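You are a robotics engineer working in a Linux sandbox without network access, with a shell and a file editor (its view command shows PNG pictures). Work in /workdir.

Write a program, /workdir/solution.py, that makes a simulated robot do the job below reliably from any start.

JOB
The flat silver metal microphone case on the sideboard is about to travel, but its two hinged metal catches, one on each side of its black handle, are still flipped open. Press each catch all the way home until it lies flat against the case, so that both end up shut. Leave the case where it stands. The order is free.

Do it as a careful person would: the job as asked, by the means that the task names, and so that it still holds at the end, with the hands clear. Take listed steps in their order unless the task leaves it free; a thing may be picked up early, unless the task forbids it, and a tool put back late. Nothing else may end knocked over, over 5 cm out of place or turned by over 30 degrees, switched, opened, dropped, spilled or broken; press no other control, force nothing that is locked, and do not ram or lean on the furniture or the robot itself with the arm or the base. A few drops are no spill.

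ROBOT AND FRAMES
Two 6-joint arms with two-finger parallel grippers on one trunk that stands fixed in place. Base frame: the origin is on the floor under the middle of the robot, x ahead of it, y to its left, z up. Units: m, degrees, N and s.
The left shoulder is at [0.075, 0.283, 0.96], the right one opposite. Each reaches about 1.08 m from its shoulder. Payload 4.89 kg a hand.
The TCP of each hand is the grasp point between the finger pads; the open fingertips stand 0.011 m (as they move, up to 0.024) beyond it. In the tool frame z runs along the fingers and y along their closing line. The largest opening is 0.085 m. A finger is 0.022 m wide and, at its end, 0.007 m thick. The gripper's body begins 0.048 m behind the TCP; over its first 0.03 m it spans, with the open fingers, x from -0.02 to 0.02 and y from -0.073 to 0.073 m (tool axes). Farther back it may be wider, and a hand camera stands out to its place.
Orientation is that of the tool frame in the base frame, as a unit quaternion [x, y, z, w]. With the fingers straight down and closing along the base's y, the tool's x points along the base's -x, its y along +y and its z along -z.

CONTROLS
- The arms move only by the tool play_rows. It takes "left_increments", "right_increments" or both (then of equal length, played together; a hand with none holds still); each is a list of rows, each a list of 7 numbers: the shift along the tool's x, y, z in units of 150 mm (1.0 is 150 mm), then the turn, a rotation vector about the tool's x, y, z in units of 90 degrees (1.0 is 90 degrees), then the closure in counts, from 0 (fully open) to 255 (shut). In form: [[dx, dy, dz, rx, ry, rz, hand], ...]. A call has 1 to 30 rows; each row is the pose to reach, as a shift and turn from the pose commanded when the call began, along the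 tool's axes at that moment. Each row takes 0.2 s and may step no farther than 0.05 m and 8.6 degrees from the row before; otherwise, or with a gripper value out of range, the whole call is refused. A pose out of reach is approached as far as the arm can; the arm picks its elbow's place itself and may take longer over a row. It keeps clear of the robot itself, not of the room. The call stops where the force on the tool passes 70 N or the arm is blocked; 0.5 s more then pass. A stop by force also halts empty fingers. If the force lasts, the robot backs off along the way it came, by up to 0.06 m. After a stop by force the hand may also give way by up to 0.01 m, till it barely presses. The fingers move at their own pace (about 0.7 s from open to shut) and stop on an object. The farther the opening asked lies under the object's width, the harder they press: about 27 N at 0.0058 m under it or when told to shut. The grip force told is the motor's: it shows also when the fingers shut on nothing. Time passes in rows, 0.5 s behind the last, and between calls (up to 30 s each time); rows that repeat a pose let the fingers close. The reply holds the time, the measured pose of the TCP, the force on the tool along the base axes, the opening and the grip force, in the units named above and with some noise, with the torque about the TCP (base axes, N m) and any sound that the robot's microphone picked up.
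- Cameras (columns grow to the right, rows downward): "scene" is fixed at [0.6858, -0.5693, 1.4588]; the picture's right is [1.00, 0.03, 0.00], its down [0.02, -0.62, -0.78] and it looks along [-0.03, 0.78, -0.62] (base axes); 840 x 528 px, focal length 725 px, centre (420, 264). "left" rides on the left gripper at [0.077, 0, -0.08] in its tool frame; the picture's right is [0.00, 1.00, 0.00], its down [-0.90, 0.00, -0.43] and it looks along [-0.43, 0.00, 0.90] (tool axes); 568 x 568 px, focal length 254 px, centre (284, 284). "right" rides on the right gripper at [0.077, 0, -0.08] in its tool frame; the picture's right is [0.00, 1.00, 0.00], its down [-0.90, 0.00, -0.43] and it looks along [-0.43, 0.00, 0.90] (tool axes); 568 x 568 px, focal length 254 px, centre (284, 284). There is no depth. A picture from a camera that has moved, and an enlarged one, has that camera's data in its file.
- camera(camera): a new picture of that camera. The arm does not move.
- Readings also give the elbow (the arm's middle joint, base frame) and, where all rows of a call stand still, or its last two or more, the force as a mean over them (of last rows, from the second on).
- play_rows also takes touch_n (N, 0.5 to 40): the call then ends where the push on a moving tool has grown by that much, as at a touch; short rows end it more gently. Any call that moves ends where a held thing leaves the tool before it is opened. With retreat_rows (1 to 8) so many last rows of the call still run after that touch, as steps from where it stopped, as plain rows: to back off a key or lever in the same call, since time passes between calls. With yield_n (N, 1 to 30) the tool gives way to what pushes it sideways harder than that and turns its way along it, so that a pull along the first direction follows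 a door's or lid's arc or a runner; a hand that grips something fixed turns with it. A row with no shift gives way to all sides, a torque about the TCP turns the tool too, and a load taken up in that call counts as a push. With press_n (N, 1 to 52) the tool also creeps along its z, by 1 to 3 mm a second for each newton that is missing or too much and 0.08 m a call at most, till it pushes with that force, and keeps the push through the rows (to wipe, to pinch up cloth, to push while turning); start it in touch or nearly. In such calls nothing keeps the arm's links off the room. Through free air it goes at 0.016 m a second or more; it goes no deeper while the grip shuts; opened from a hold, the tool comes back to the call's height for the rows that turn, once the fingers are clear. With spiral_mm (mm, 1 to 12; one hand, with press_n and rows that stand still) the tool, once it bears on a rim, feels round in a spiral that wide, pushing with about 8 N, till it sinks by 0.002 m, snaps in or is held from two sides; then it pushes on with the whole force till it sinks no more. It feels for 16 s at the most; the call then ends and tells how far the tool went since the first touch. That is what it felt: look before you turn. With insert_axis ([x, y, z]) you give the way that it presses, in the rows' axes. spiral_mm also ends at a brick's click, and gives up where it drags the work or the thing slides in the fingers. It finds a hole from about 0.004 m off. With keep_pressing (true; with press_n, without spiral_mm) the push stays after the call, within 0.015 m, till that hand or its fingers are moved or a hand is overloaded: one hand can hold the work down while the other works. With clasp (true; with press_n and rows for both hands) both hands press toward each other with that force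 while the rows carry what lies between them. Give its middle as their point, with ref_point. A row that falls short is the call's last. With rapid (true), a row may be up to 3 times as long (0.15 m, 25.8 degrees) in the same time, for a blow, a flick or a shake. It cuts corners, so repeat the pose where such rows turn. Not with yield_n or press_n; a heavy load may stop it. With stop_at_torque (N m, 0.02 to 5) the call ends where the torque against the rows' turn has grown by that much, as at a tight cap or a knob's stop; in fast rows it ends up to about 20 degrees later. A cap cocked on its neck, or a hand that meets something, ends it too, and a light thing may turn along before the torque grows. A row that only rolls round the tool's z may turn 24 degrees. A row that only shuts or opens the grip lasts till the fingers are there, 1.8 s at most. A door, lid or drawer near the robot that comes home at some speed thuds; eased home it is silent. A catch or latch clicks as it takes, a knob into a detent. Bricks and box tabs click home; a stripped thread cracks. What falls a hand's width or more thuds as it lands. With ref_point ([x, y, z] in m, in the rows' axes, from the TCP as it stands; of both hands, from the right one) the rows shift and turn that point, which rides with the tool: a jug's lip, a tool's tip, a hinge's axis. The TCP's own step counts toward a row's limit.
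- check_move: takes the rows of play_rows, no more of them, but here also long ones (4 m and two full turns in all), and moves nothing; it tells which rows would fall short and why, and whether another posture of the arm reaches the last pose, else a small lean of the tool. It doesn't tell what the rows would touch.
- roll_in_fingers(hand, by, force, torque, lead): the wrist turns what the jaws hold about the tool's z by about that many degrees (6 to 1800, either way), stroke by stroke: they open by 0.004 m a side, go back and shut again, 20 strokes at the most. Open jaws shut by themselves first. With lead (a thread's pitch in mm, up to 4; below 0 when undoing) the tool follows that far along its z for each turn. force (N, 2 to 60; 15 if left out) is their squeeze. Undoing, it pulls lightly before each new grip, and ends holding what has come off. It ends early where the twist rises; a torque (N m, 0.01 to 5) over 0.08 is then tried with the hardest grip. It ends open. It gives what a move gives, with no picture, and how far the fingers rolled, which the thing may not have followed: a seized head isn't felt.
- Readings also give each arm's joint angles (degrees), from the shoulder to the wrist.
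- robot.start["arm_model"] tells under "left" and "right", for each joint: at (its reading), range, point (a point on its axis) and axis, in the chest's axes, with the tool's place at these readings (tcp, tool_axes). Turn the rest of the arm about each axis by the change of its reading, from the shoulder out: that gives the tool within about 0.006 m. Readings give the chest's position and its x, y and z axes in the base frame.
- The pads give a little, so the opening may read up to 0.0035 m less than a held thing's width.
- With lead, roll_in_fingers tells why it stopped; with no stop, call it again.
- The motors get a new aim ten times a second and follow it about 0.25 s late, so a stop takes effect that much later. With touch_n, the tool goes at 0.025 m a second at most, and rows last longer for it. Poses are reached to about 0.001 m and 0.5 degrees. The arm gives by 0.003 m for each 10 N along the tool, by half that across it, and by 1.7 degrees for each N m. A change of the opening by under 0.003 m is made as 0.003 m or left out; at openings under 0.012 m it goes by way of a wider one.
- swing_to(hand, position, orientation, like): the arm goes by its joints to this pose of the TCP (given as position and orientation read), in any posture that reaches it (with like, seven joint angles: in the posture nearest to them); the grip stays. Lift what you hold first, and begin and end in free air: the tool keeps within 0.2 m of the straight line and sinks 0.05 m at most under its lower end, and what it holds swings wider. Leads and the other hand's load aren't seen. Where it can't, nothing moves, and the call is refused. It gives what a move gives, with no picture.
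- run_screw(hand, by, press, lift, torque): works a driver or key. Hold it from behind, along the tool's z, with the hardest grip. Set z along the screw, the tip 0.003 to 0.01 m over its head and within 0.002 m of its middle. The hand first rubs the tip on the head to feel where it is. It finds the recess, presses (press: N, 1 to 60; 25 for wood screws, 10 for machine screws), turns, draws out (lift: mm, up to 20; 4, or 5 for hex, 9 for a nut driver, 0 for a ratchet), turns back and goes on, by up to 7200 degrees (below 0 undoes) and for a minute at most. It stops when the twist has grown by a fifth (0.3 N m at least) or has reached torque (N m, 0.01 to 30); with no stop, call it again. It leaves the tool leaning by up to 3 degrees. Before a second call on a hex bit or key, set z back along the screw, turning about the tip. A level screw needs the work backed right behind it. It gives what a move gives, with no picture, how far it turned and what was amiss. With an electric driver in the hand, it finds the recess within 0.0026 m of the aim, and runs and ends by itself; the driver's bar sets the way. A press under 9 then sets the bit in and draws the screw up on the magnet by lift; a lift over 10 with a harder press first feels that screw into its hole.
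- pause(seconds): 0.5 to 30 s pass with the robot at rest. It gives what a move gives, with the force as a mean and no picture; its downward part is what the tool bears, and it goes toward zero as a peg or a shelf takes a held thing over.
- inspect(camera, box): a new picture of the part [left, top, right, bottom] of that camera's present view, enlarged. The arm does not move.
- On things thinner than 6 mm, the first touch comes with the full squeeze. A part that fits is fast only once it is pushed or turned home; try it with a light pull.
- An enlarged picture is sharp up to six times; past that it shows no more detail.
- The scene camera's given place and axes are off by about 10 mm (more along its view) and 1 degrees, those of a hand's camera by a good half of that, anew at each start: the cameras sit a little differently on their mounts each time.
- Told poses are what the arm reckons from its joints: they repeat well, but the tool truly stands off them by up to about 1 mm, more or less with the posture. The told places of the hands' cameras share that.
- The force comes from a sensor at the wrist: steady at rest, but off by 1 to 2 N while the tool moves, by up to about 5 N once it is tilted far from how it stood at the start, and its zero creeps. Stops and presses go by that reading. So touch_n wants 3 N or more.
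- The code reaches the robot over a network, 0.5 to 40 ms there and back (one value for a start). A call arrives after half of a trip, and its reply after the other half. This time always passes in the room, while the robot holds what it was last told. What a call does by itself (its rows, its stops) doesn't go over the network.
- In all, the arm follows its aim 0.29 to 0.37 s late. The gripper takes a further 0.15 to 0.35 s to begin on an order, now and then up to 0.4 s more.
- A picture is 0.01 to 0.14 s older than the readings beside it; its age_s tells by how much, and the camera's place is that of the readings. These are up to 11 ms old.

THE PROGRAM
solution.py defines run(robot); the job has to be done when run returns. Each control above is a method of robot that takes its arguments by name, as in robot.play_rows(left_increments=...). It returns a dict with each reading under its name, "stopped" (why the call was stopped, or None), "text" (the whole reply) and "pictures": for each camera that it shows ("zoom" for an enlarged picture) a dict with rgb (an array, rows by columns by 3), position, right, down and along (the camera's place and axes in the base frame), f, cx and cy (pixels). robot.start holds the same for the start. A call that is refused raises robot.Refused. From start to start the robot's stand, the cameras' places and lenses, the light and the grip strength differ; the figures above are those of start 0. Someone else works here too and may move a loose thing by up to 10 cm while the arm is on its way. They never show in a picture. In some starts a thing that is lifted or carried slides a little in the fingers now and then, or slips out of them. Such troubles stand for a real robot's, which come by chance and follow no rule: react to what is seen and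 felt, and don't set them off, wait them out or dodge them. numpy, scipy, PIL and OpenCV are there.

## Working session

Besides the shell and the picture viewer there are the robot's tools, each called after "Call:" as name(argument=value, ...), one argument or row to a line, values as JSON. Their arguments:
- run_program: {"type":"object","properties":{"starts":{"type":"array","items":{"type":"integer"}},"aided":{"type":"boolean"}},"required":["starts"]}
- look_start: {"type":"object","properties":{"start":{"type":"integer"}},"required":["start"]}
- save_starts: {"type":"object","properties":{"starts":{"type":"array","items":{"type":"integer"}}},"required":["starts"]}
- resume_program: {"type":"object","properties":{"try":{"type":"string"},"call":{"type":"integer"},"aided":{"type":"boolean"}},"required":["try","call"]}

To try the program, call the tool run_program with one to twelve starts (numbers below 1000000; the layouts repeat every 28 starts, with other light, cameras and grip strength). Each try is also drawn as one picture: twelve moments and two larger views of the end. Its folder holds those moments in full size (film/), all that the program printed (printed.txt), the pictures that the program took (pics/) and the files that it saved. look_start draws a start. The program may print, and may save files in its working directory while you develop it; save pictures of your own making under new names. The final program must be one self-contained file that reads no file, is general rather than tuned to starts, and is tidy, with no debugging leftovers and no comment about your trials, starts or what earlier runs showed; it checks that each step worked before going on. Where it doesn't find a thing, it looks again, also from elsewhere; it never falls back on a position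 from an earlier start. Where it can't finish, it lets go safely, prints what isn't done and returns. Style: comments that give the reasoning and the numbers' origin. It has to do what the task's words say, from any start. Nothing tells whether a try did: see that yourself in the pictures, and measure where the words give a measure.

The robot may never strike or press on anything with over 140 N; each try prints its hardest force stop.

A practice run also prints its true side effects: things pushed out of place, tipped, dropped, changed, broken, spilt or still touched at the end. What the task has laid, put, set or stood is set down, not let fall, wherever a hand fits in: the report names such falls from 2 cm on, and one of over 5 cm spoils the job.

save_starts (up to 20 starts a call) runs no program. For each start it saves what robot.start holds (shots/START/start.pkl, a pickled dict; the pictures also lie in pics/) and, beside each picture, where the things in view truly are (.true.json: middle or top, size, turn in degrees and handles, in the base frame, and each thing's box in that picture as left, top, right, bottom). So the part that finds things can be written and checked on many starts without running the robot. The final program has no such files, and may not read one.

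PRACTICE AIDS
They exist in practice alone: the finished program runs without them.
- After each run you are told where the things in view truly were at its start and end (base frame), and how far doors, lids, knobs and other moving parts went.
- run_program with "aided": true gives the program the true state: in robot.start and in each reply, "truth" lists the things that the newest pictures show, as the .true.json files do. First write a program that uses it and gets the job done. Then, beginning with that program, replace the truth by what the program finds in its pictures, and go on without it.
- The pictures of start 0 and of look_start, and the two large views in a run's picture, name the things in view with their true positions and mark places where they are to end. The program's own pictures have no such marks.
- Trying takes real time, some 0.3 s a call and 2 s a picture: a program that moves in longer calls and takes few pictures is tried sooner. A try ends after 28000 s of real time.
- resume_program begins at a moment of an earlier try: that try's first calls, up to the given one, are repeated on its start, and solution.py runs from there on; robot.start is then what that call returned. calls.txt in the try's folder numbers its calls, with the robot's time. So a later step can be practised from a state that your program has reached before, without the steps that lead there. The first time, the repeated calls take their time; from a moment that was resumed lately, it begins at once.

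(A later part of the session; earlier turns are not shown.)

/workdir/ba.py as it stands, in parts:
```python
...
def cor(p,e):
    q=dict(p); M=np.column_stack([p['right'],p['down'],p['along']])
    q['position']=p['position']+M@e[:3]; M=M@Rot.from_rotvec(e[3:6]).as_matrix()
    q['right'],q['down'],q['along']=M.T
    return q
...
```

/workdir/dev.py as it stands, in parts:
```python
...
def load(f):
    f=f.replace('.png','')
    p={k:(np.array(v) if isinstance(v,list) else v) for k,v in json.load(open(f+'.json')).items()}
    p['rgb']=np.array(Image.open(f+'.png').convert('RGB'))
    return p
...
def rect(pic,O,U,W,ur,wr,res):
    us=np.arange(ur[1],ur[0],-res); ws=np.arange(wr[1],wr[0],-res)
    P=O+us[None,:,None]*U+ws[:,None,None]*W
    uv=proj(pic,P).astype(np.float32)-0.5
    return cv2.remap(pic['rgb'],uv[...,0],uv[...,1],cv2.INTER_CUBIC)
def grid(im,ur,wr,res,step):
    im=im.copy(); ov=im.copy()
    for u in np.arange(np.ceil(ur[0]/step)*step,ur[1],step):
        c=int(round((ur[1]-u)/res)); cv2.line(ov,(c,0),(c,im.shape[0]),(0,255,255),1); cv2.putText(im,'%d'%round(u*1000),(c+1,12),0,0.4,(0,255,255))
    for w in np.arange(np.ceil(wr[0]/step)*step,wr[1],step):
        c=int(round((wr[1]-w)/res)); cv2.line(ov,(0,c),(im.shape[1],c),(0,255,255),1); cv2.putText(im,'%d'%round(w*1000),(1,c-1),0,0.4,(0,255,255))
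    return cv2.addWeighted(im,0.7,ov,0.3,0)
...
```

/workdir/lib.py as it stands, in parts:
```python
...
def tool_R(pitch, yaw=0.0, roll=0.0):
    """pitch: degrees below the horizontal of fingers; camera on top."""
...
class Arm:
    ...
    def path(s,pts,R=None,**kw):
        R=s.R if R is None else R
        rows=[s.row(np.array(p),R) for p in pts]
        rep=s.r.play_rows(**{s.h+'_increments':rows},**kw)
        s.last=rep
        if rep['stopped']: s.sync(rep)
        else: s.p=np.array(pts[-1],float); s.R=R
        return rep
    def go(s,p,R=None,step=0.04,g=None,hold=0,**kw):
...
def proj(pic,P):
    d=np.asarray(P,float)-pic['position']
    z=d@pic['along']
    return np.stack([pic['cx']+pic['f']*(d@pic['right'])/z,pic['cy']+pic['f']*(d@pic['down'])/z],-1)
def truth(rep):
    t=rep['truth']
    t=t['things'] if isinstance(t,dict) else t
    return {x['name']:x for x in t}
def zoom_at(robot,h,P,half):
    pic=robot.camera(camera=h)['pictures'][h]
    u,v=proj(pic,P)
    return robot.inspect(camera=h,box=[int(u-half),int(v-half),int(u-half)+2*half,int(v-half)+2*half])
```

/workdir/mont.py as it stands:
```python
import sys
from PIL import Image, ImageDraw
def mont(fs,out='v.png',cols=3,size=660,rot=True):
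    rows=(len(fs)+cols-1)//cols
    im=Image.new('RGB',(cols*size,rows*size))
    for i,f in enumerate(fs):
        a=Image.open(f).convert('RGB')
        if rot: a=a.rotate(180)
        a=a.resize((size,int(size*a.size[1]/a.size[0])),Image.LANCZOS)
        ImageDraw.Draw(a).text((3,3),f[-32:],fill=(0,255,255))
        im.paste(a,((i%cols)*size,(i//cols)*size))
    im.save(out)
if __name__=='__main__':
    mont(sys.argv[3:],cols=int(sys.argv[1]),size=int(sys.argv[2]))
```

Call:
run_program(
  starts=[6],
  aided=true,
)

```text
start 6: the program ran to its end; ended at 103 s after 133 calls; force stops 0; side effects: none; picture: runs/005_start6/film.png
truly, at the start (base frame, m): microphone case left catch middle [0.672, 0.124, 0.85], turned to 70.0 degrees (shut 0.0, open 70.0); microphone case right catch middle [0.673, -0.104, 0.851], turned to 70.0 degrees (shut 0.0, open 70.0); paint brush middle [0.658, 0.269, 0.812], turned -86.0 degrees; marker pen middle [0.665, -0.3, 0.809], turned -86.0 degrees; headphone cord middle [0.711, -0.215, 0.803]; pen middle [0.7, -0.3, 0.805], turned -95.0 degrees; microphone case lid middle [0.822, -0.01, 0.9], turned to -0.0 degrees (shut 0.0, open 100.0); dusting cloth middle [0.808, 0.288, 0.801], its own corners [[0.703, 0.386, 0.801], [0.708, 0.189, 0.801], [0.906, 0.193, 0.801], [0.902, 0.39, 0.802]], 100% lying open; headphone plug middle [0.825, -0.29, 0.806], turned 180.0 degrees; tumbler middle [0.795, 0.5, 0.846], turned -90.0 degrees; microphone case middle [0.803, -0.011, 0.839], turned -90.0 degrees; spray bottle middle [0.955, 0.37, 0.935], turned -70.0 degrees
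truly, at the end (base frame, m): microphone case left catch middle [0.667, 0.099, 0.868], turned to 0.0 degrees (shut 0.0, open 70.0); microphone case right catch middle [0.676, -0.129, 0.869], turned to 0.1 degrees (shut 0.0, open 70.0); paint brush middle [0.658, 0.273, 0.812], turned -86.0 degrees; microphone case lid middle [0.82, -0.015, 0.899], turned to -0.0 degrees (shut 0.0, open 100.0); microphone case middle [0.801, -0.017, 0.838], turned -88.0 degrees; dusting cloth middle [0.808, 0.288, 0.801], its own corners [[0.703, 0.386, 0.801], [0.708, 0.189, 0.801], [0.906, 0.193, 0.801], [0.902, 0.39, 0.802]], 100% lying open; headphone cord middle [0.711, -0.215, 0.803]; tumbler middle [0.795, 0.5, 0.846], turned -90.0 degrees; top sideboard drawer middle [0.759, -0.1, 0.63], slid to 0.0 (shut 0.0, open 0.308); sponge middle [0.955, 0.23, 0.816]; spray bottle trigger middle [0.943, 0.404, 1.025], turned to -0.0 degrees (shut 0.0, open 20.0); marker pen middle [0.665, -0.3, 0.809], turned -86.0 degrees; pen middle [0.7, -0.3, 0.805], turned -95.0 degrees; spray bottle middle [0.955, 0.37, 0.935], turned -70.0 degrees
truly, parts that move: microphone case left catch turns from 0 (shut) to 70 (open) degrees: 70 at the start, -0 to 70 on the way, 0 at the end; microphone case right catch turns from 0 (shut) to 70 (open) degrees: 70 at the start, -0 to 70 on the way, 0.1 at the end; microphone case lid turns from 0 (shut) to 100 (open) degrees: -0 at the start, -0 to -0 on the way, -0 at the end; top sideboard drawer slides from 0 (shut) to 308 (open) mm: 0 at the start, 0 to 0 on the way, 0 at the end; spray bottle trigger turns from 0 (shut) to 20 (open) degrees: -0 at the start, -0 to -0 on the way, -0 at the end
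anded pose now lies on the row's line, as far along as the tool got
touch stopped in row 9 (right hand): the force on the tool changed by as much as was asked; the commanded pose now lies on the row's line, as far along as the tool got [ 3.78460969 20.2        48.72627944] [-4.5, 0.8, 3.1]
10 [-0.2  0.2 -1.2] [-0.1 -0.2  0. ] 69.0 [0.666, 0.094, 0.848] [] ['truth', 'pictures']
15 [ 0.2  0.  -1. ] [ 0.  -0.1  0.4] 65.6 [0.666, 0.094, 0.848] [] ['truth', 'pictures']
20 [-0.4 -0.5 -1.8] [-0.3 -1.1 -0.2] 62.2 [0.666, 0.094, 0.848] [] ['truth', 'pictures']
25 [-0.3  0.1 -1.3] [-0.4 -0.2  0.1] 59.2 [0.666, 0.094, 0.848] [] ['truth', 'pictures']
30 [-0.6 -0.3 -1.5] [-0.6 -0.5 -0.5] 55.9 [0.666, 0.094, 0.848] [] ['truth', 'pictures']
35 [-0.5 -0.3 -0.8] [0.2 0.2 0.3] 51.1 [0.666, 0.094, 0.848] [] ['truth', 'pictures']
40 [-0.5  0.2 -0.7] [-0.6  0.1  0.1] 47.4 [0.666, 0.094, 0.848] [] ['truth', 'pictures']
45 [ 0.   0.4 -0.5] [-0.2  0.  -0. ] 43.0 [0.666, 0.094, 0.848] [] ['truth', 'pictures']
50 [ 0.1  0.5 -1.1] [-0.1 -0.2  0.4] 38.4 [0.666, 0.094, 0.848] [] ['truth', 'pictures']
55 [-0.2  0.4 -0.8] [-0.5 -0.1  0.2] 34.3 [0.666, 0.094, 0.848] [] ['truth', 'pictures']
60 [ 0.4  0.2 -1.5] [-0.5 -0.1 -0.2] 30.6 [0.666, 0.094, 0.848] [] ['truth', 'pictures']
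65 [-0.5  0.5 -1.4] [-0.2 -0.1 -0.2] 26.1 [0.666, 0.094, 0.848] [] ['truth', 'pictures']
70 [-0.4 -0.1 -0.7] [-0.4 -0.3  0.5] 21.0 [0.666, 0.094, 0.848] [] ['truth', 'pictures']
75 [-0.5  0.7 -0.9] [0.3 0.4 0.3] 17.6 [0.666, 0.094, 0.848] [] ['truth', 'pictures']
80 [ 0.1  0.8 -0.5] [-0.3  0.3  0.8] 13.1 [0.666, 0.094, 0.848] [] ['truth', 'pictures']
84 [ 0.2  0.7 -0.7] [-0.5 -0.2 -0.4] 9.5 [0.666, 0.094, 0.848] [] ['truth', 'pictures']
86 [-0.2  0.7 -0.3] [-0.5 -0.1 -0.1] 7.6 [0.666, 0.094, 0.848] [] ['truth', 'pictures']
88 [-0.4  0.4 -0.3] [-0.6  0.1  0.2] 5.8 [0.666, 0.094, 0.848] [] ['truth', 'pictures']
90 [-0.1  0.4 -0.5] [-0.7  0.1  0.1] 4.0 [0.666, 0.094, 0.848] [] ['truth', 'pictures']
92 [ 0.4  0.3 -0.7] [-0.7 -0.1  0.6] 2.2 [0.666, 0.094, 0.848] [] ['truth', 'pictures']
94 [0.4 0.5 0.1] [-0.6 -0.2  0.4] 0.1 [0.666, 0.094, 0.848] [] ['truth', 'pictures']
96 [0.7 3.  0.1] [-0.8  0.9 -0.1] -0.0 [0.666, 0.094, 0.848] [] ['truth', 'pictures']
98 [-0.8  4.7 -2. ] [-1.2  1.9 -0.3] -0.0 [0.666, 0.094, 0.848] [] ['truth', 'pictures']
100 [-1.6  6.2 -2.8] [-1.3  1.9 -0.1] -0.0 [0.665, 0.092, 0.847] [] ['truth', 'pictures']
102 [-2.3  7.2 -3.3] [-1.5  3.1 -0.2] -0.0 [0.665, 0.092, 0.847] [] ['truth', 'pictures']
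```

```bash
cd /workdir; cat runs/005_start6/printed.txt | cut -c1-260 | head -40; python3 mont.py 3 660 runs/005_start6/pics/*zoom.png
```

```text
STOP stopped in row 12 (right hand): the force on the tool changed by as much as was asked; the commanded pose now lies on the row's line, as far along as the tool got
touch stopped in row 12 (right hand): the force on the tool changed by as much as was asked; the commanded pose now lies on the row's line, as far along as the tool got [10.28460969 20.1        50.12627944] [-4.7, 0.4, 2.6]
10 [-0.  -0.  -0.4] [ 0.6 -0.1 -0.8] 70.0 [0.672, -0.125, 0.85] [] ['truth', 'pictures']
15 [-0.2 -0.7 -1.5] [ 0.8 -0.1 -0.9] 68.3 [0.672, -0.125, 0.85] [] ['truth', 'pictures']
20 [ 0.8 -0.5 -1.2] [-0.2 -0.3 -1.1] 64.6 [0.672, -0.125, 0.85] [] ['truth', 'pictures']
25 [ 0.2  0.2 -1.6] [ 0.2 -0.4 -0.8] 59.5 [0.672, -0.125, 0.85] [] ['truth', 'pictures']
30 [ 0.3  0.3 -0.9] [ 0.   0.2 -0.5] 55.2 [0.672, -0.125, 0.85] [] ['truth', 'pictures']
35 [-0.3  0.2 -1.6] [-0.1 -0.2 -0.8] 50.1 [0.672, -0.125, 0.85] [] ['truth', 'pictures']
40 [-0.5  0.2 -1.2] [-0.2  0.4 -0.6] 44.6 [0.672, -0.125, 0.85] [] ['truth', 'pictures']
45 [-1.6  0.5 -1.4] [ 0.2 -0.1 -1. ] 39.3 [0.672, -0.125, 0.85] [] ['truth', 'pictures']
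50 [-1.2 -0.2 -2. ] [ 0.4  0.3 -0.7] 33.2 [0.672, -0.125, 0.85] [] ['truth', 'pictures']
55 [-0.5  0.6 -1.4] [-0.1  0.5 -1.1] 28.8 [0.672, -0.125, 0.85] [] ['truth', 'pictures']
60 [-0.7  0.7 -1.3] [-0.1  0.1 -0.2] 23.0 [0.672, -0.125, 0.85] [] ['truth', 'pictures']
65 [-0.8  1.  -0.8] [ 0.2  0.1 -0.5] 17.7 [0.672, -0.125, 0.85] [] ['truth', 'pictures']
70 [ 0.2  0.8 -0.9] [-0.1  0.  -0.5] 12.4 [0.672, -0.125, 0.85] [] ['truth', 'pictures']
75 [-0.9  0.9 -1. ] [ 0.6  0.  -0.5] 7.3 [0.672, -0.125, 0.85] [] ['truth', 'pictures']
80 [-1.4  0.6 -0.3] [-0.3  0.4 -0.8] 3.3 [0.672, -0.125, 0.85] [] ['truth', 'pictures']
84 [-0.2  2.3 -1.1] [-0.2  0.5 -0.4] -0.0 [0.672, -0.125, 0.85] [] ['truth', 'pictures']
86 [-0.4  4.  -1.7] [-0.5  1.4 -0.6] -0.0 [0.672, -0.126, 0.85] [] ['truth', 'pictures']
88 [-0.8  6.8 -2.9] [-0.4  2.3 -1.3] -0.0 [0.672, -0.126, 0.85] [] ['truth', 'pictures']
90 [-1.2  3.7 -2.6] [-0.4  0.9 -0.5] -0.0 [0.673, -0.129, 0.85] [] ['truth', 'pictures']
92 [-0.8  5.3 -3.4] [-0.4  2.  -0.7] -0.0 [0.673, -0.129, 0.85] [] ['truth', 'pictures']
94 [-0.8  5.  -3.4] [-0.5  1.7 -0.5] -0.0 [0.673, -0.13, 0.85] [] ['truth', 'pictures']
96 [-0.9  5.1 -3.2] [-0.4  1.3 -0.5] -0.0 [0.673, -0.132, 0.849] [] ['truth', 'pictures']
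98 [-0.7  5.4 -2.5] [-0.4  2.4 -0.7] -0.0 [0.673, -0.132, 0.849] [] ['truth', 'pictures']
100 [-1.2  5.  -3.2] [-0.5  2.  -0.6] -0.0 [0.673, -0.134, 0.849] [] ['truth', 'pictures']
102 [-0.6  8.6 -4.1] [-0.5  3.1 -0.8] -0.0 [0.673, -0.134, 0.849] [] ['truth', 'pictures']
STOP stopped in row 9 (right hand): the force on the tool changed by as much as was asked; the commanded pose now lies on the row's line, as far along as the tool got
touch stopped in row 9 (right hand): the force on the tool changed by as much as was asked; the commanded pose now lies on the row's line, as far along as the tool got [ 3.78460969 20.2        48.72627944] [-4.5, 0.8, 3.1]
10 [-0.2  0.2 -1.2] [-0.1 -0.2  0. ] 69.0 [0.666, 0.094, 0.848] [] ['truth', 'pictures']
15 [ 0.2  0.  -1. ] [ 0.  -0.1  0.4] 65.6 [0.666, 0.094, 0.848] [] ['truth', 'pictures']
20 [-0.4 -0.5 -1.8] [-0.3 -1.1 -0.2] 62.2 [0.666, 0.094, 0.848] [] ['truth', 'pictures']
25 [-0.3  0.1 -1.3] [-0.4 -0.2  0.1] 59.2 [0.666, 0.094, 0.848] [] ['truth', 'pictures']
30 [-0.6 -0.3 -1.5] [-0.6 -0.5 -0.5] 55.9 [0.666, 0.094, 0.848] [] ['truth', 'pictures']
35 [-0.5 -0.3 -0.8] [0.2 0.2 0.3] 51.1 [0.666, 0.094, 0.848] [] ['truth', 'pictures']
40 [-0.5  0.2 -0.7] [-0.6  0.1  0.1] 47.4 [0.666, 0.094, 0.848] [] ['truth', 'pictures']
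45 [ 0.   0.4 -0.5] [-0.2  0.  -0. ] 43.0 [0.666, 0.094, 0.848] [] ['truth', 'pictures']
50 [ 0.1  0.5 -1.1] [-0.1 -0.2  0.4] 38.4 [0.666, 0.094, 0.848] [] ['truth', 'pictures']
55 [-0.2  0.4 -0.8] [-0.5 -0.1  0.2] 34.3 [0.666, 0.094, 0.848] [] ['truth', 'pictures']
60 [ 0.4  0.2 -1.5] [-0.5 -0.1 -0.2] 30.6 [0.666, 0.094, 0.848] [] ['truth', 'pictures']
```

View /workdir/v.png

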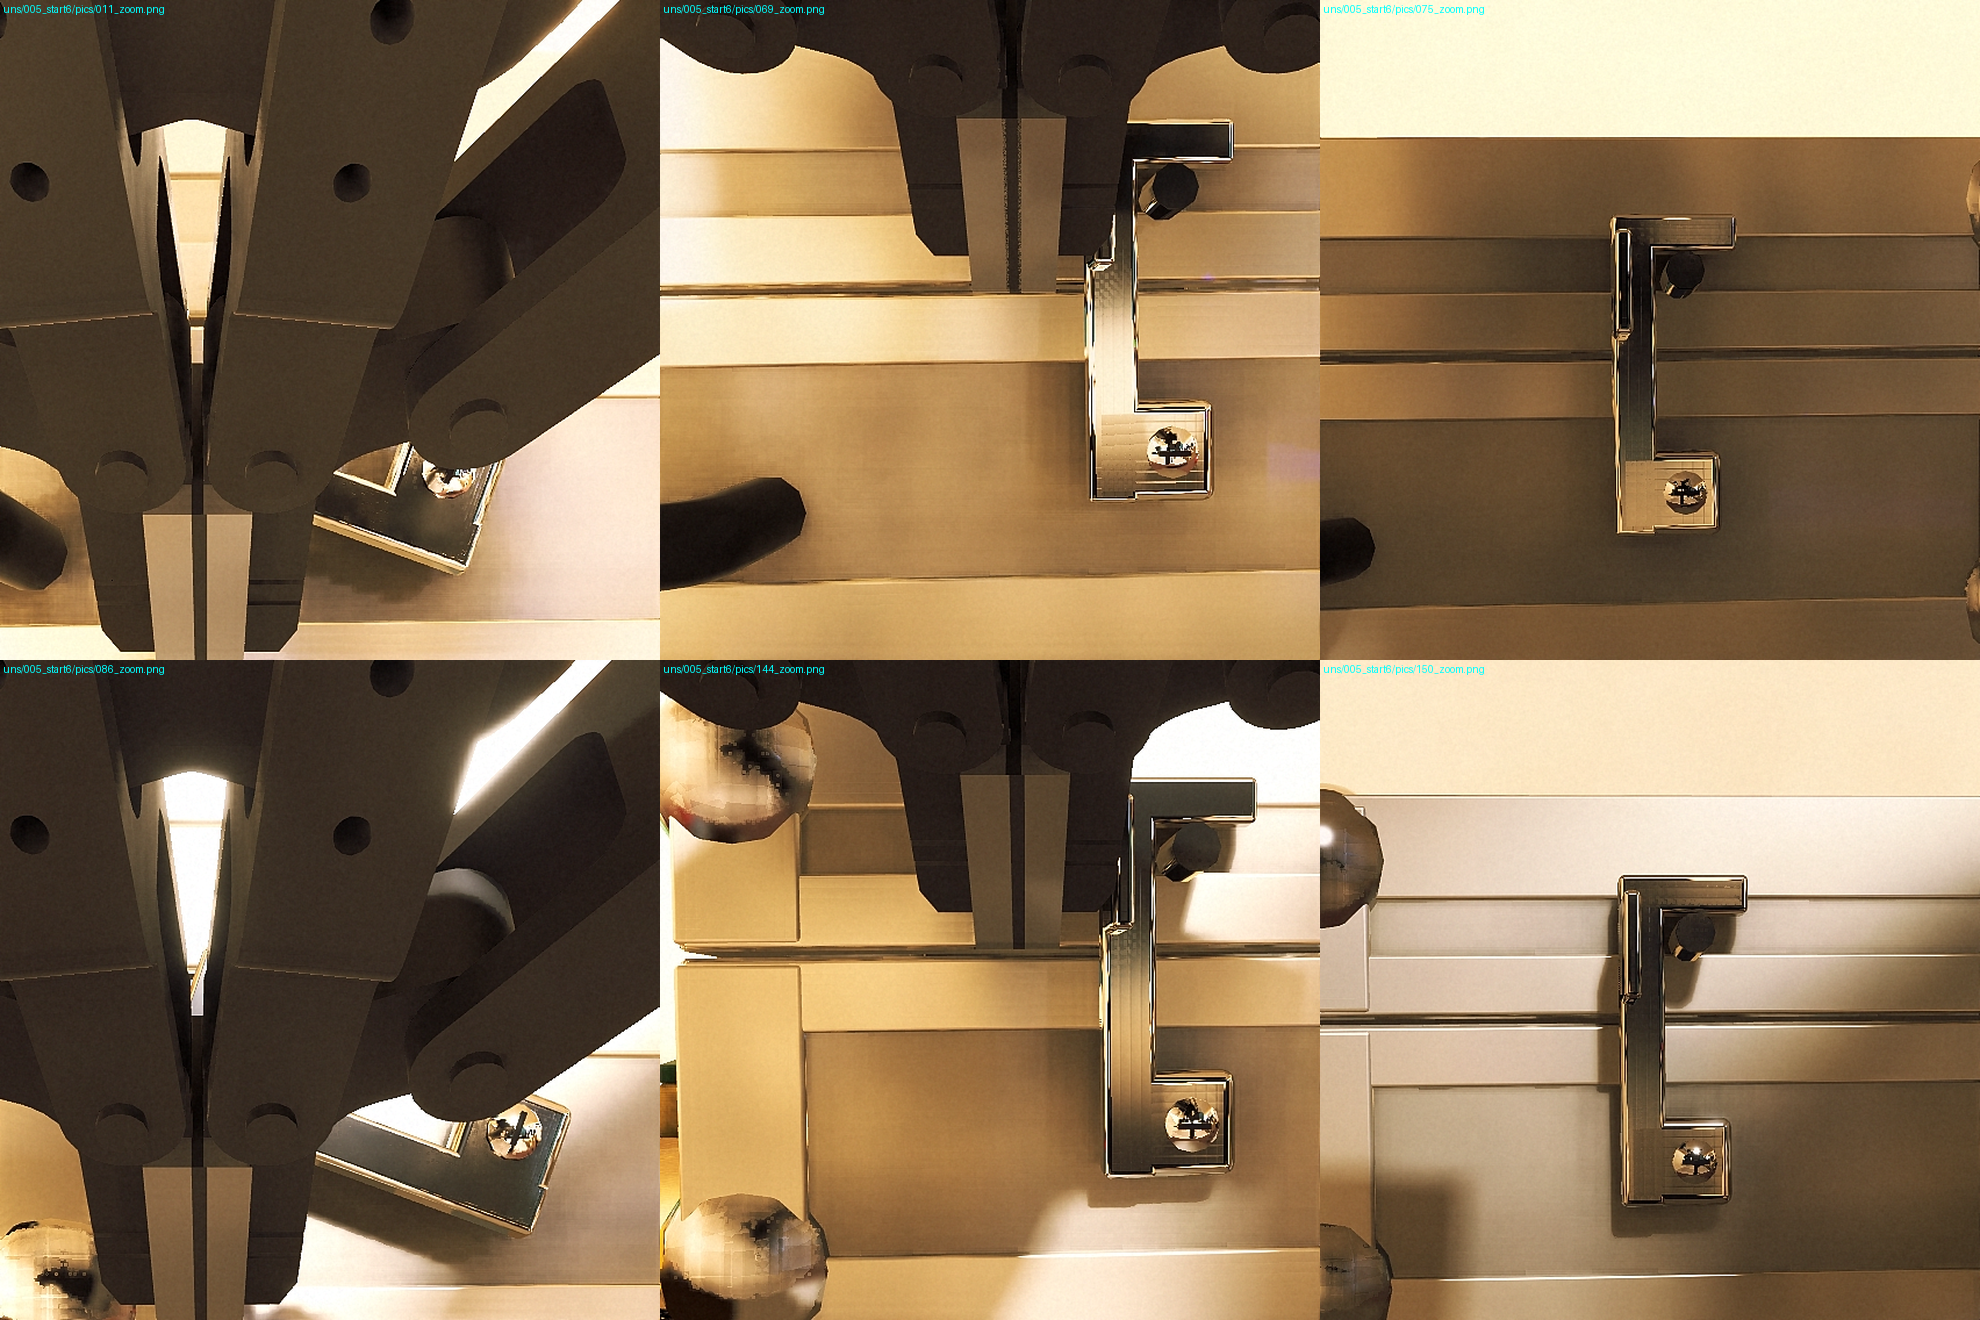

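```bash
cd /workdir; cp lib.py solution.py; cat >> solution.py <<'E'

def look_pose(cam,pitch,yaw,roll=0):
    R=tool_R(pitch,yaw,180+roll)
    return np.array(cam)-R@np.array([0.077,0,-0.08]),R
def zoom_box(robot,h,pts):
    pic=robot.camera(camera=h)['pictures'][h]
    uv=proj(pic,np.array(pts)); lo=np.clip(uv.min(0),0,567); hi=np.clip(uv.max(0),1,568)
    return robot.inspect(camera=h,box=[int(lo[0]),int(lo[1]),int(hi[0]),int(hi[1])])
def run(robot):
    T=truth(robot.start)
    a=Arm(robot,'right'); l=Arm(robot,'left')
    c=np.array(T['microphone case right catch']['pivot'])
    cl=np.array(T['microphone case left catch']['pivot'])
    m=(c+cl)/2
    l.go([0.45,0.5,1.15])
    a.go(*look_pose([0.33,-0.05,1.05],30,0),hold=2)
    r=zoom_box(robot,'right',[m+[0,.25,.09],m+[0,-.25,-.09]])
    print(r['pictures']['zoom']['rgb'].shape, r['text'][:200])
    a.go(*look_pose(m+[-0.22,0,0.07],30,0),hold=2)
    zoom_box(robot,'right',[m+[0,.03,.09],m+[0,-.21,-.09]])
    zoom_box(robot,'right',[m+[0,.23,.09],m+[0,-.01,-.09]])
    zoom_box(robot,'right',[m+[0,.1,.09],m+[0,-.08,-.09]])
    a.go(*look_pose(m+[-0.17,0.15,0.05],30,-25),hold=2)
    zoom_box(robot,'right',[m+[0,.1,.09],m+[0,-.08,-.09]])
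    a.go(*look_pose(m+[-0.17,-0.15,0.05],30,25),hold=2)
    zoom_box(robot,'right',[m+[0,.1,.09],m+[0,-.08,-.09]])
    a.go(*look_pose(m+[-0.15,0,0.25],60,0),hold=2)
    a.go(*look_pose(m+[-0.03,0,0.22],85,0),hold=2)
    zoom_at(robot,'right',m,100)
E
```

```text
(no output)
```

Call:
run_program(
  starts=[6],
  aided=true,
)

```text
start 6: the program ran to its end; ended at 16 s after 21 calls; force stops 0; side effects: none; picture: runs/006_start6/film.png
truly, at the start (base frame, m): microphone case left catch middle [0.672, 0.124, 0.85], turned to 70.0 degrees (shut 0.0, open 70.0); microphone case right catch middle [0.673, -0.104, 0.851], turned to 70.0 degrees (shut 0.0, open 70.0); paint brush middle [0.658, 0.269, 0.812], turned -86.0 degrees; marker pen middle [0.665, -0.3, 0.809], turned -86.0 degrees; headphone cord middle [0.711, -0.215, 0.803]; pen middle [0.7, -0.3, 0.805], turned -95.0 degrees; microphone case lid middle [0.822, -0.01, 0.9], turned to -0.0 degrees (shut 0.0, open 100.0); dusting cloth middle [0.808, 0.288, 0.801], its own corners [[0.703, 0.386, 0.801], [0.708, 0.189, 0.801], [0.906, 0.193, 0.801], [0.902, 0.39, 0.802]], 100% lying open; headphone plug middle [0.825, -0.29, 0.806], turned 180.0 degrees; tumbler middle [0.795, 0.5, 0.846], turned -90.0 degrees; microphone case middle [0.803, -0.011, 0.839], turned -90.0 degrees; spray bottle middle [0.955, 0.37, 0.935], turned -70.0 degrees
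truly, at the end (base frame, m): microphone case left catch middle [0.672, 0.124, 0.85], turned to 70.0 degrees (shut 0.0, open 70.0); microphone case right catch middle [0.673, -0.104, 0.851], turned to 70.0 degrees (shut 0.0, open 70.0); microphone case lid middle [0.822, -0.01, 0.9], turned to -0.0 degrees (shut 0.0, open 100.0); microphone case middle [0.803, -0.011, 0.839], turned -90.0 degrees; headphone cord middle [0.711, -0.215, 0.803]; paint brush middle [0.658, 0.269, 0.812], turned -86.0 degrees; marker pen middle [0.665, -0.3, 0.809], turned -86.0 degrees; dusting cloth middle [0.808, 0.288, 0.801], its own corners [[0.703, 0.386, 0.801], [0.708, 0.189, 0.801], [0.906, 0.193, 0.801], [0.902, 0.39, 0.802]], 100% lying open; top sideboard drawer middle [0.759, -0.1, 0.63], slid to 0.0 (shut 0.0, open 0.308); sponge middle [0.955, 0.23, 0.816]; guitar pick middle [0.963, -0.256, 0.801], turned -80.0 degrees; guitar pick middle [0.953, -0.302, 0.801], turned 64.0 degrees
truly, parts that move: microphone case left catch turns from 0 (shut) to 70 (open) degrees: 70 at the start, 70 to 70 on the way, 70 at the end; microphone case right catch turns from 0 (shut) to 70 (open) degrees: 70 at the start, 70 to 70 on the way, 70 at the end; microphone case lid turns from 0 (shut) to 100 (open) degrees: -0 at the start, -0 to -0 on the way, -0 at the end; top sideboard drawer slides from 0 (shut) to 308 (open) mm: 0 at the start, 0 to 0 on the way, 0 at the end
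(568, 568, 3) 1.58 times; it has an f, cx and cy of its own
```

```bash
cd /workdir; ls runs/006_start6/pics/*zoom.png; cat runs/006_start6/pics/00[0-9]*zoom.json; python3 mont.py 4 500 runs/006_start6/pics/003_right.png runs/006_start6/pics/*zoom.png
```

```text
runs/006_start6/pics/005_zoom.png
runs/006_start6/pics/008_zoom.png
runs/006_start6/pics/010_zoom.png
runs/006_start6/pics/012_zoom.png
runs/006_start6/pics/015_zoom.png
runs/006_start6/pics/019_zoom.png
runs/006_start6/pics/023_zoom.png
{"position": [0.3301, -0.0499, 1.0505], "right": [0.0031, 1.0, 0.0014], "down": [0.0773, -0.0016, 0.997], "along": [0.997, -0.003, -0.0773], "f": 402.7, "cx": 234.2, "cy": 449.3, "age_s": 0.027}{"position": [0.4515, -0.012, 0.9191], "right": [0.0035, 1.0, 0.0011], "down": [0.0774, -0.0015, 0.997], "along": [0.997, -0.0034, -0.0774], "f": 543.5, "cx": 489.0, "cy": 404.6, "age_s": 0.04}Traceback (most recent call last):
  File "/workdir/mont.py", line 14, in <module>
    mont(sys.argv[3:],cols=int(sys.argv[1]),size=int(sys.argv[2]))
    ~~~~^^^^^^^^^^^^^^^^^^^^^^^^^^^^^^^^^^^^^^^^^^^^^^^^^^^^^^^^^^
  File "/workdir/mont.py", line 7, in mont
    a=Image.open(f).convert('RGB')
      ~~~~~~~~~~^^^
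    fp = builtins.open(filename, "rb")
FileNotFoundError: [Errno 2] No such file or directory: 'runs/006_start6/pics/003_right.png'
```

View /workdir/v.png

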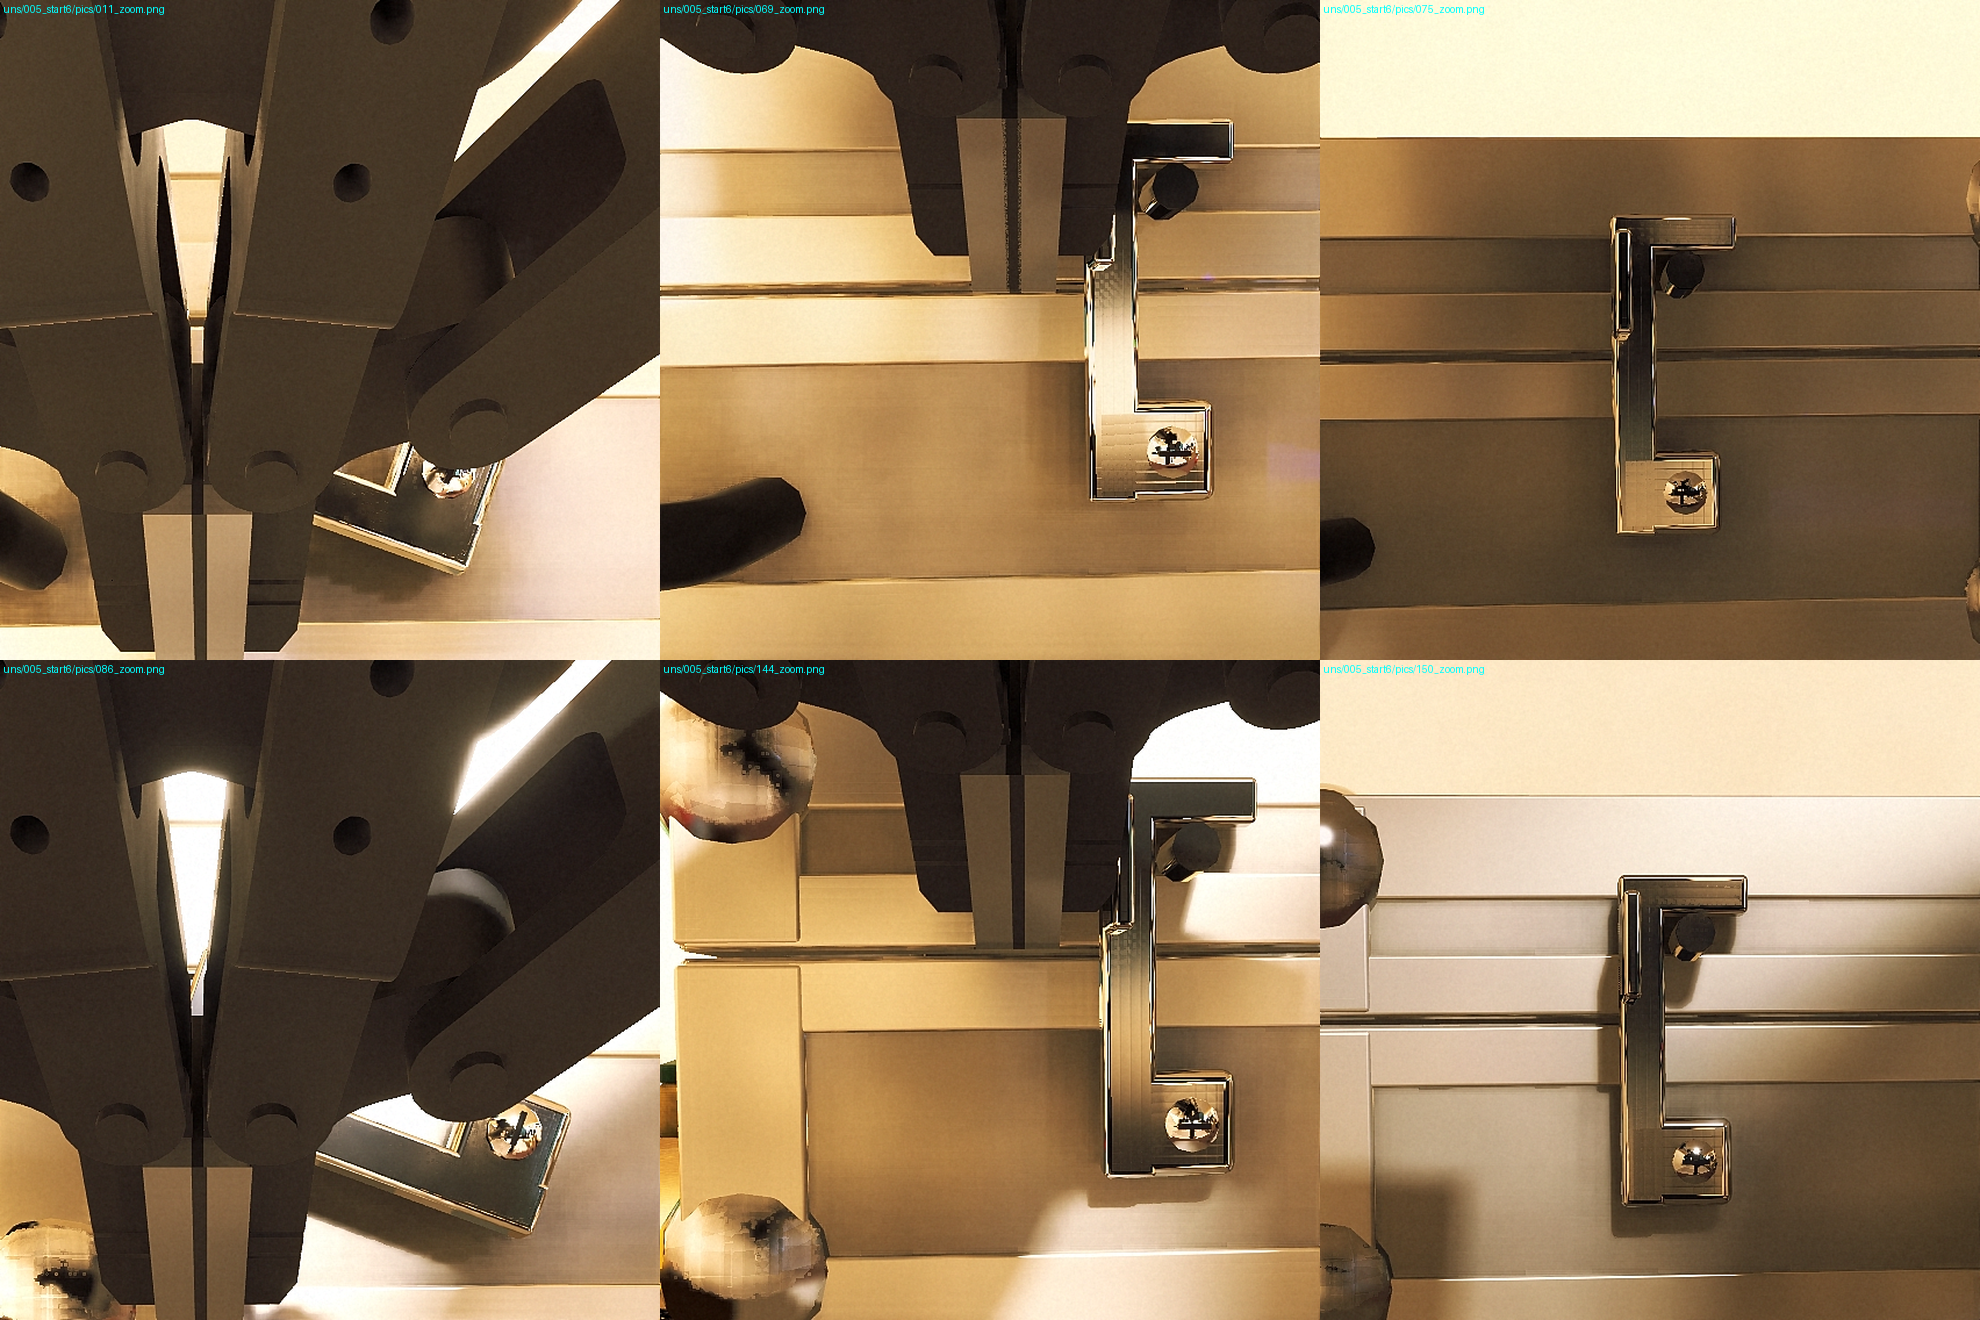

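```bash
cd /workdir; python3 mont.py 4 500 runs/006_start6/pics/004_right.png runs/006_start6/pics/*zoom.png; python3 -c "
from dev import *
from ba import cor,e
D='runs/006_start6/pics/'
U=np.array([0,1,0.]);W=np.array([0.03,0,1]);O=np.array([0.6805,-0.011,0.8493])
r=2.5e-4
wr=(-.06,.075)
ur=(-.21,.0); a=grid(rect(cor(load(D+'008_zoom'),e),O,U,W,ur,wr,r),ur,wr,r,.01)
ur=(0,.21); b=grid(rect(cor(load(D+'010_zoom'),e),O,U,W,ur,wr,r),ur,wr,r,.01)
Image.fromarray(np.hstack([b,a])).save('v2.png')
"
```

```text
(no output)
```

View /workdir/v.png

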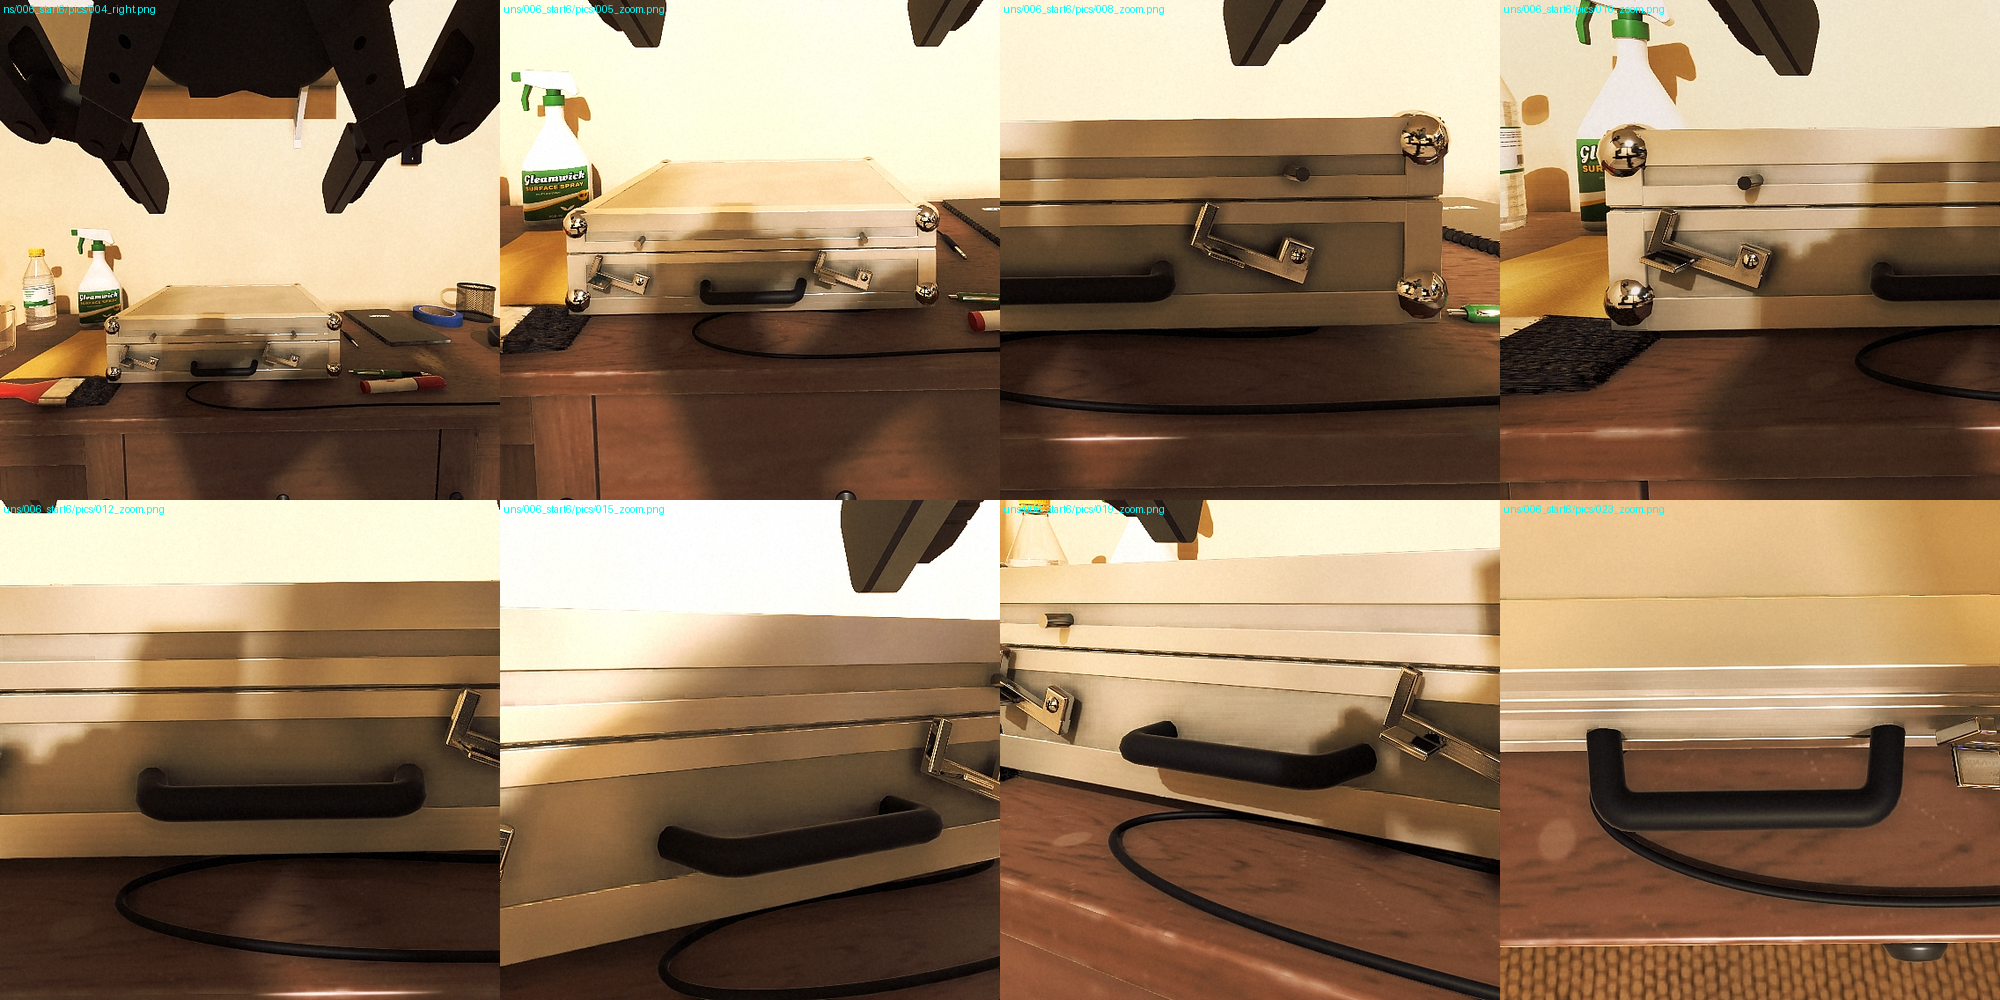

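View /workdir/v2.png

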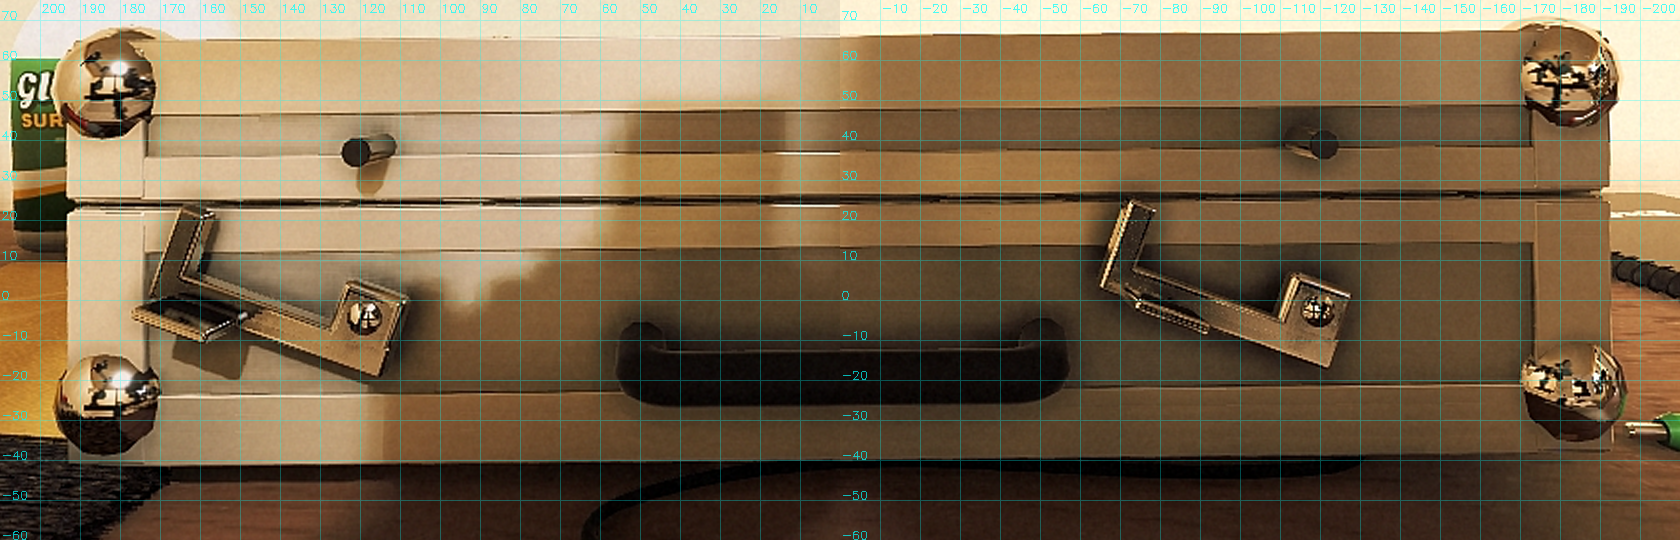

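```bash
cd /workdir; cp lib.py solution.py; cat >> solution.py <<'E'

def look_pose(cam,pitch,yaw,roll=0):
    R=tool_R(pitch,yaw,180+roll)
    return np.array(cam)-R@np.array([0.077,0,-0.08]),R
def run(robot):
    T=truth(robot.start)
    a=Arm(robot,'right'); l=Arm(robot,'left')
    c=np.array(T['microphone case right catch']['pivot'])
    cl=np.array(T['microphone case left catch']['pivot'])
    m=(c+cl)/2
    f=robot.start['pictures']['right']['f']
    def zoom(P,half):
        M=a.R@np.array([[0,-.9026,-.4305],[1,0,0],[0,-.4305,.9026]])
        pic=dict(position=a.p+a.R@[0.077,0,-0.08],right=M[:,0],down=M[:,1],along=M[:,2],f=f,cx=284,cy=284)
        u,v=proj(pic,P); h=half*f/((P-pic['position'])@pic['along'])
        u=np.clip(u,h,568-h); v=np.clip(v,h,568-h)
        return robot.inspect(camera='right',box=[int(u-h),int(v-h),int(u+h),int(v+h)])
    log=[]
    def note(tag,rep=None):
        log.append((tag,a.p.copy(),a.R.copy(),a.last['right_position'],a.last['right_orientation']))
    l.go([0.45,0.5,1.15])
    a.go(*look_pose([0.33,-0.05,1.07],40,0),hold=2,g=255)
    robot.camera(camera='right'); note('survey')
    zoom(a.p+a.R@[0.011,0,0.005],0.03); note('tips')
    U=np.array([0,1.,0]);W=np.array([0.03,0,1]);N=np.array([-1,0,0.03])
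    R=tool_R(40,roll=180)
    corner=R@np.array([-0.011,0,0.024])
    a.go(*look_pose(m+[-0.25,0,0.12],40,0),hold=2)
    zoom(m,0.21); note('front')
    for name,c in (('right',c),('left',cl)):
        def P(u,w,n): return c+(u*U+w*W+n*N)/1000-corner
        a.go(*look_pose(c+[-0.17,0.02,0.095],40,0),hold=2)
        zoom(c+[0,.02,.015],0.07); note(name+' open')
        a.go(P(38,-13,30))
        rep=a.go(P(38,-13,1),step=0.01,hold=3)
        f0=np.array(rep['right_mean force'])
        pts=[]
        for th in range(10,81,5):
            aa=np.interp(th,[10,60,90],[29,36,38]); t=np.radians(th)
            pts.append(P(aa*np.cos(t)+13*np.sin(t)+8,aa*np.sin(t)-13*np.cos(t),1))
        rep=a.path(pts,touch_n=4); print(rep['stopped'])
        for u in np.arange(26,16,-1.0):
            rep=a.go(P(u,36,1),hold=2)
            ff=np.array(rep['right_mean force'])-f0
            print(name,u,np.round(ff,1),np.round((np.array(rep['right_position'])-a.p)*1000,1))
            if ff[1]>3: break
        a.go(P(u+6,36,1),step=0.01)
        a.go(P(u+6,46,30))
        a.go(*look_pose(c+[-0.17,0.02,0.095],40,0),hold=2)
        zoom(c+[0,.02,.015],0.07); note(name+' shut')
    a.go(*look_pose(m+[-0.25,0,0.12],40,0),hold=2)
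    zoom(m,0.21); note('front2')
    a.go(*look_pose([0.36,-0.25,1.1],40,20),hold=2)
    robot.camera(camera='right'); note('survey2')
    pickle.dump((log,T),open('log.pkl','wb'))
E
```

```text
(no output)
```

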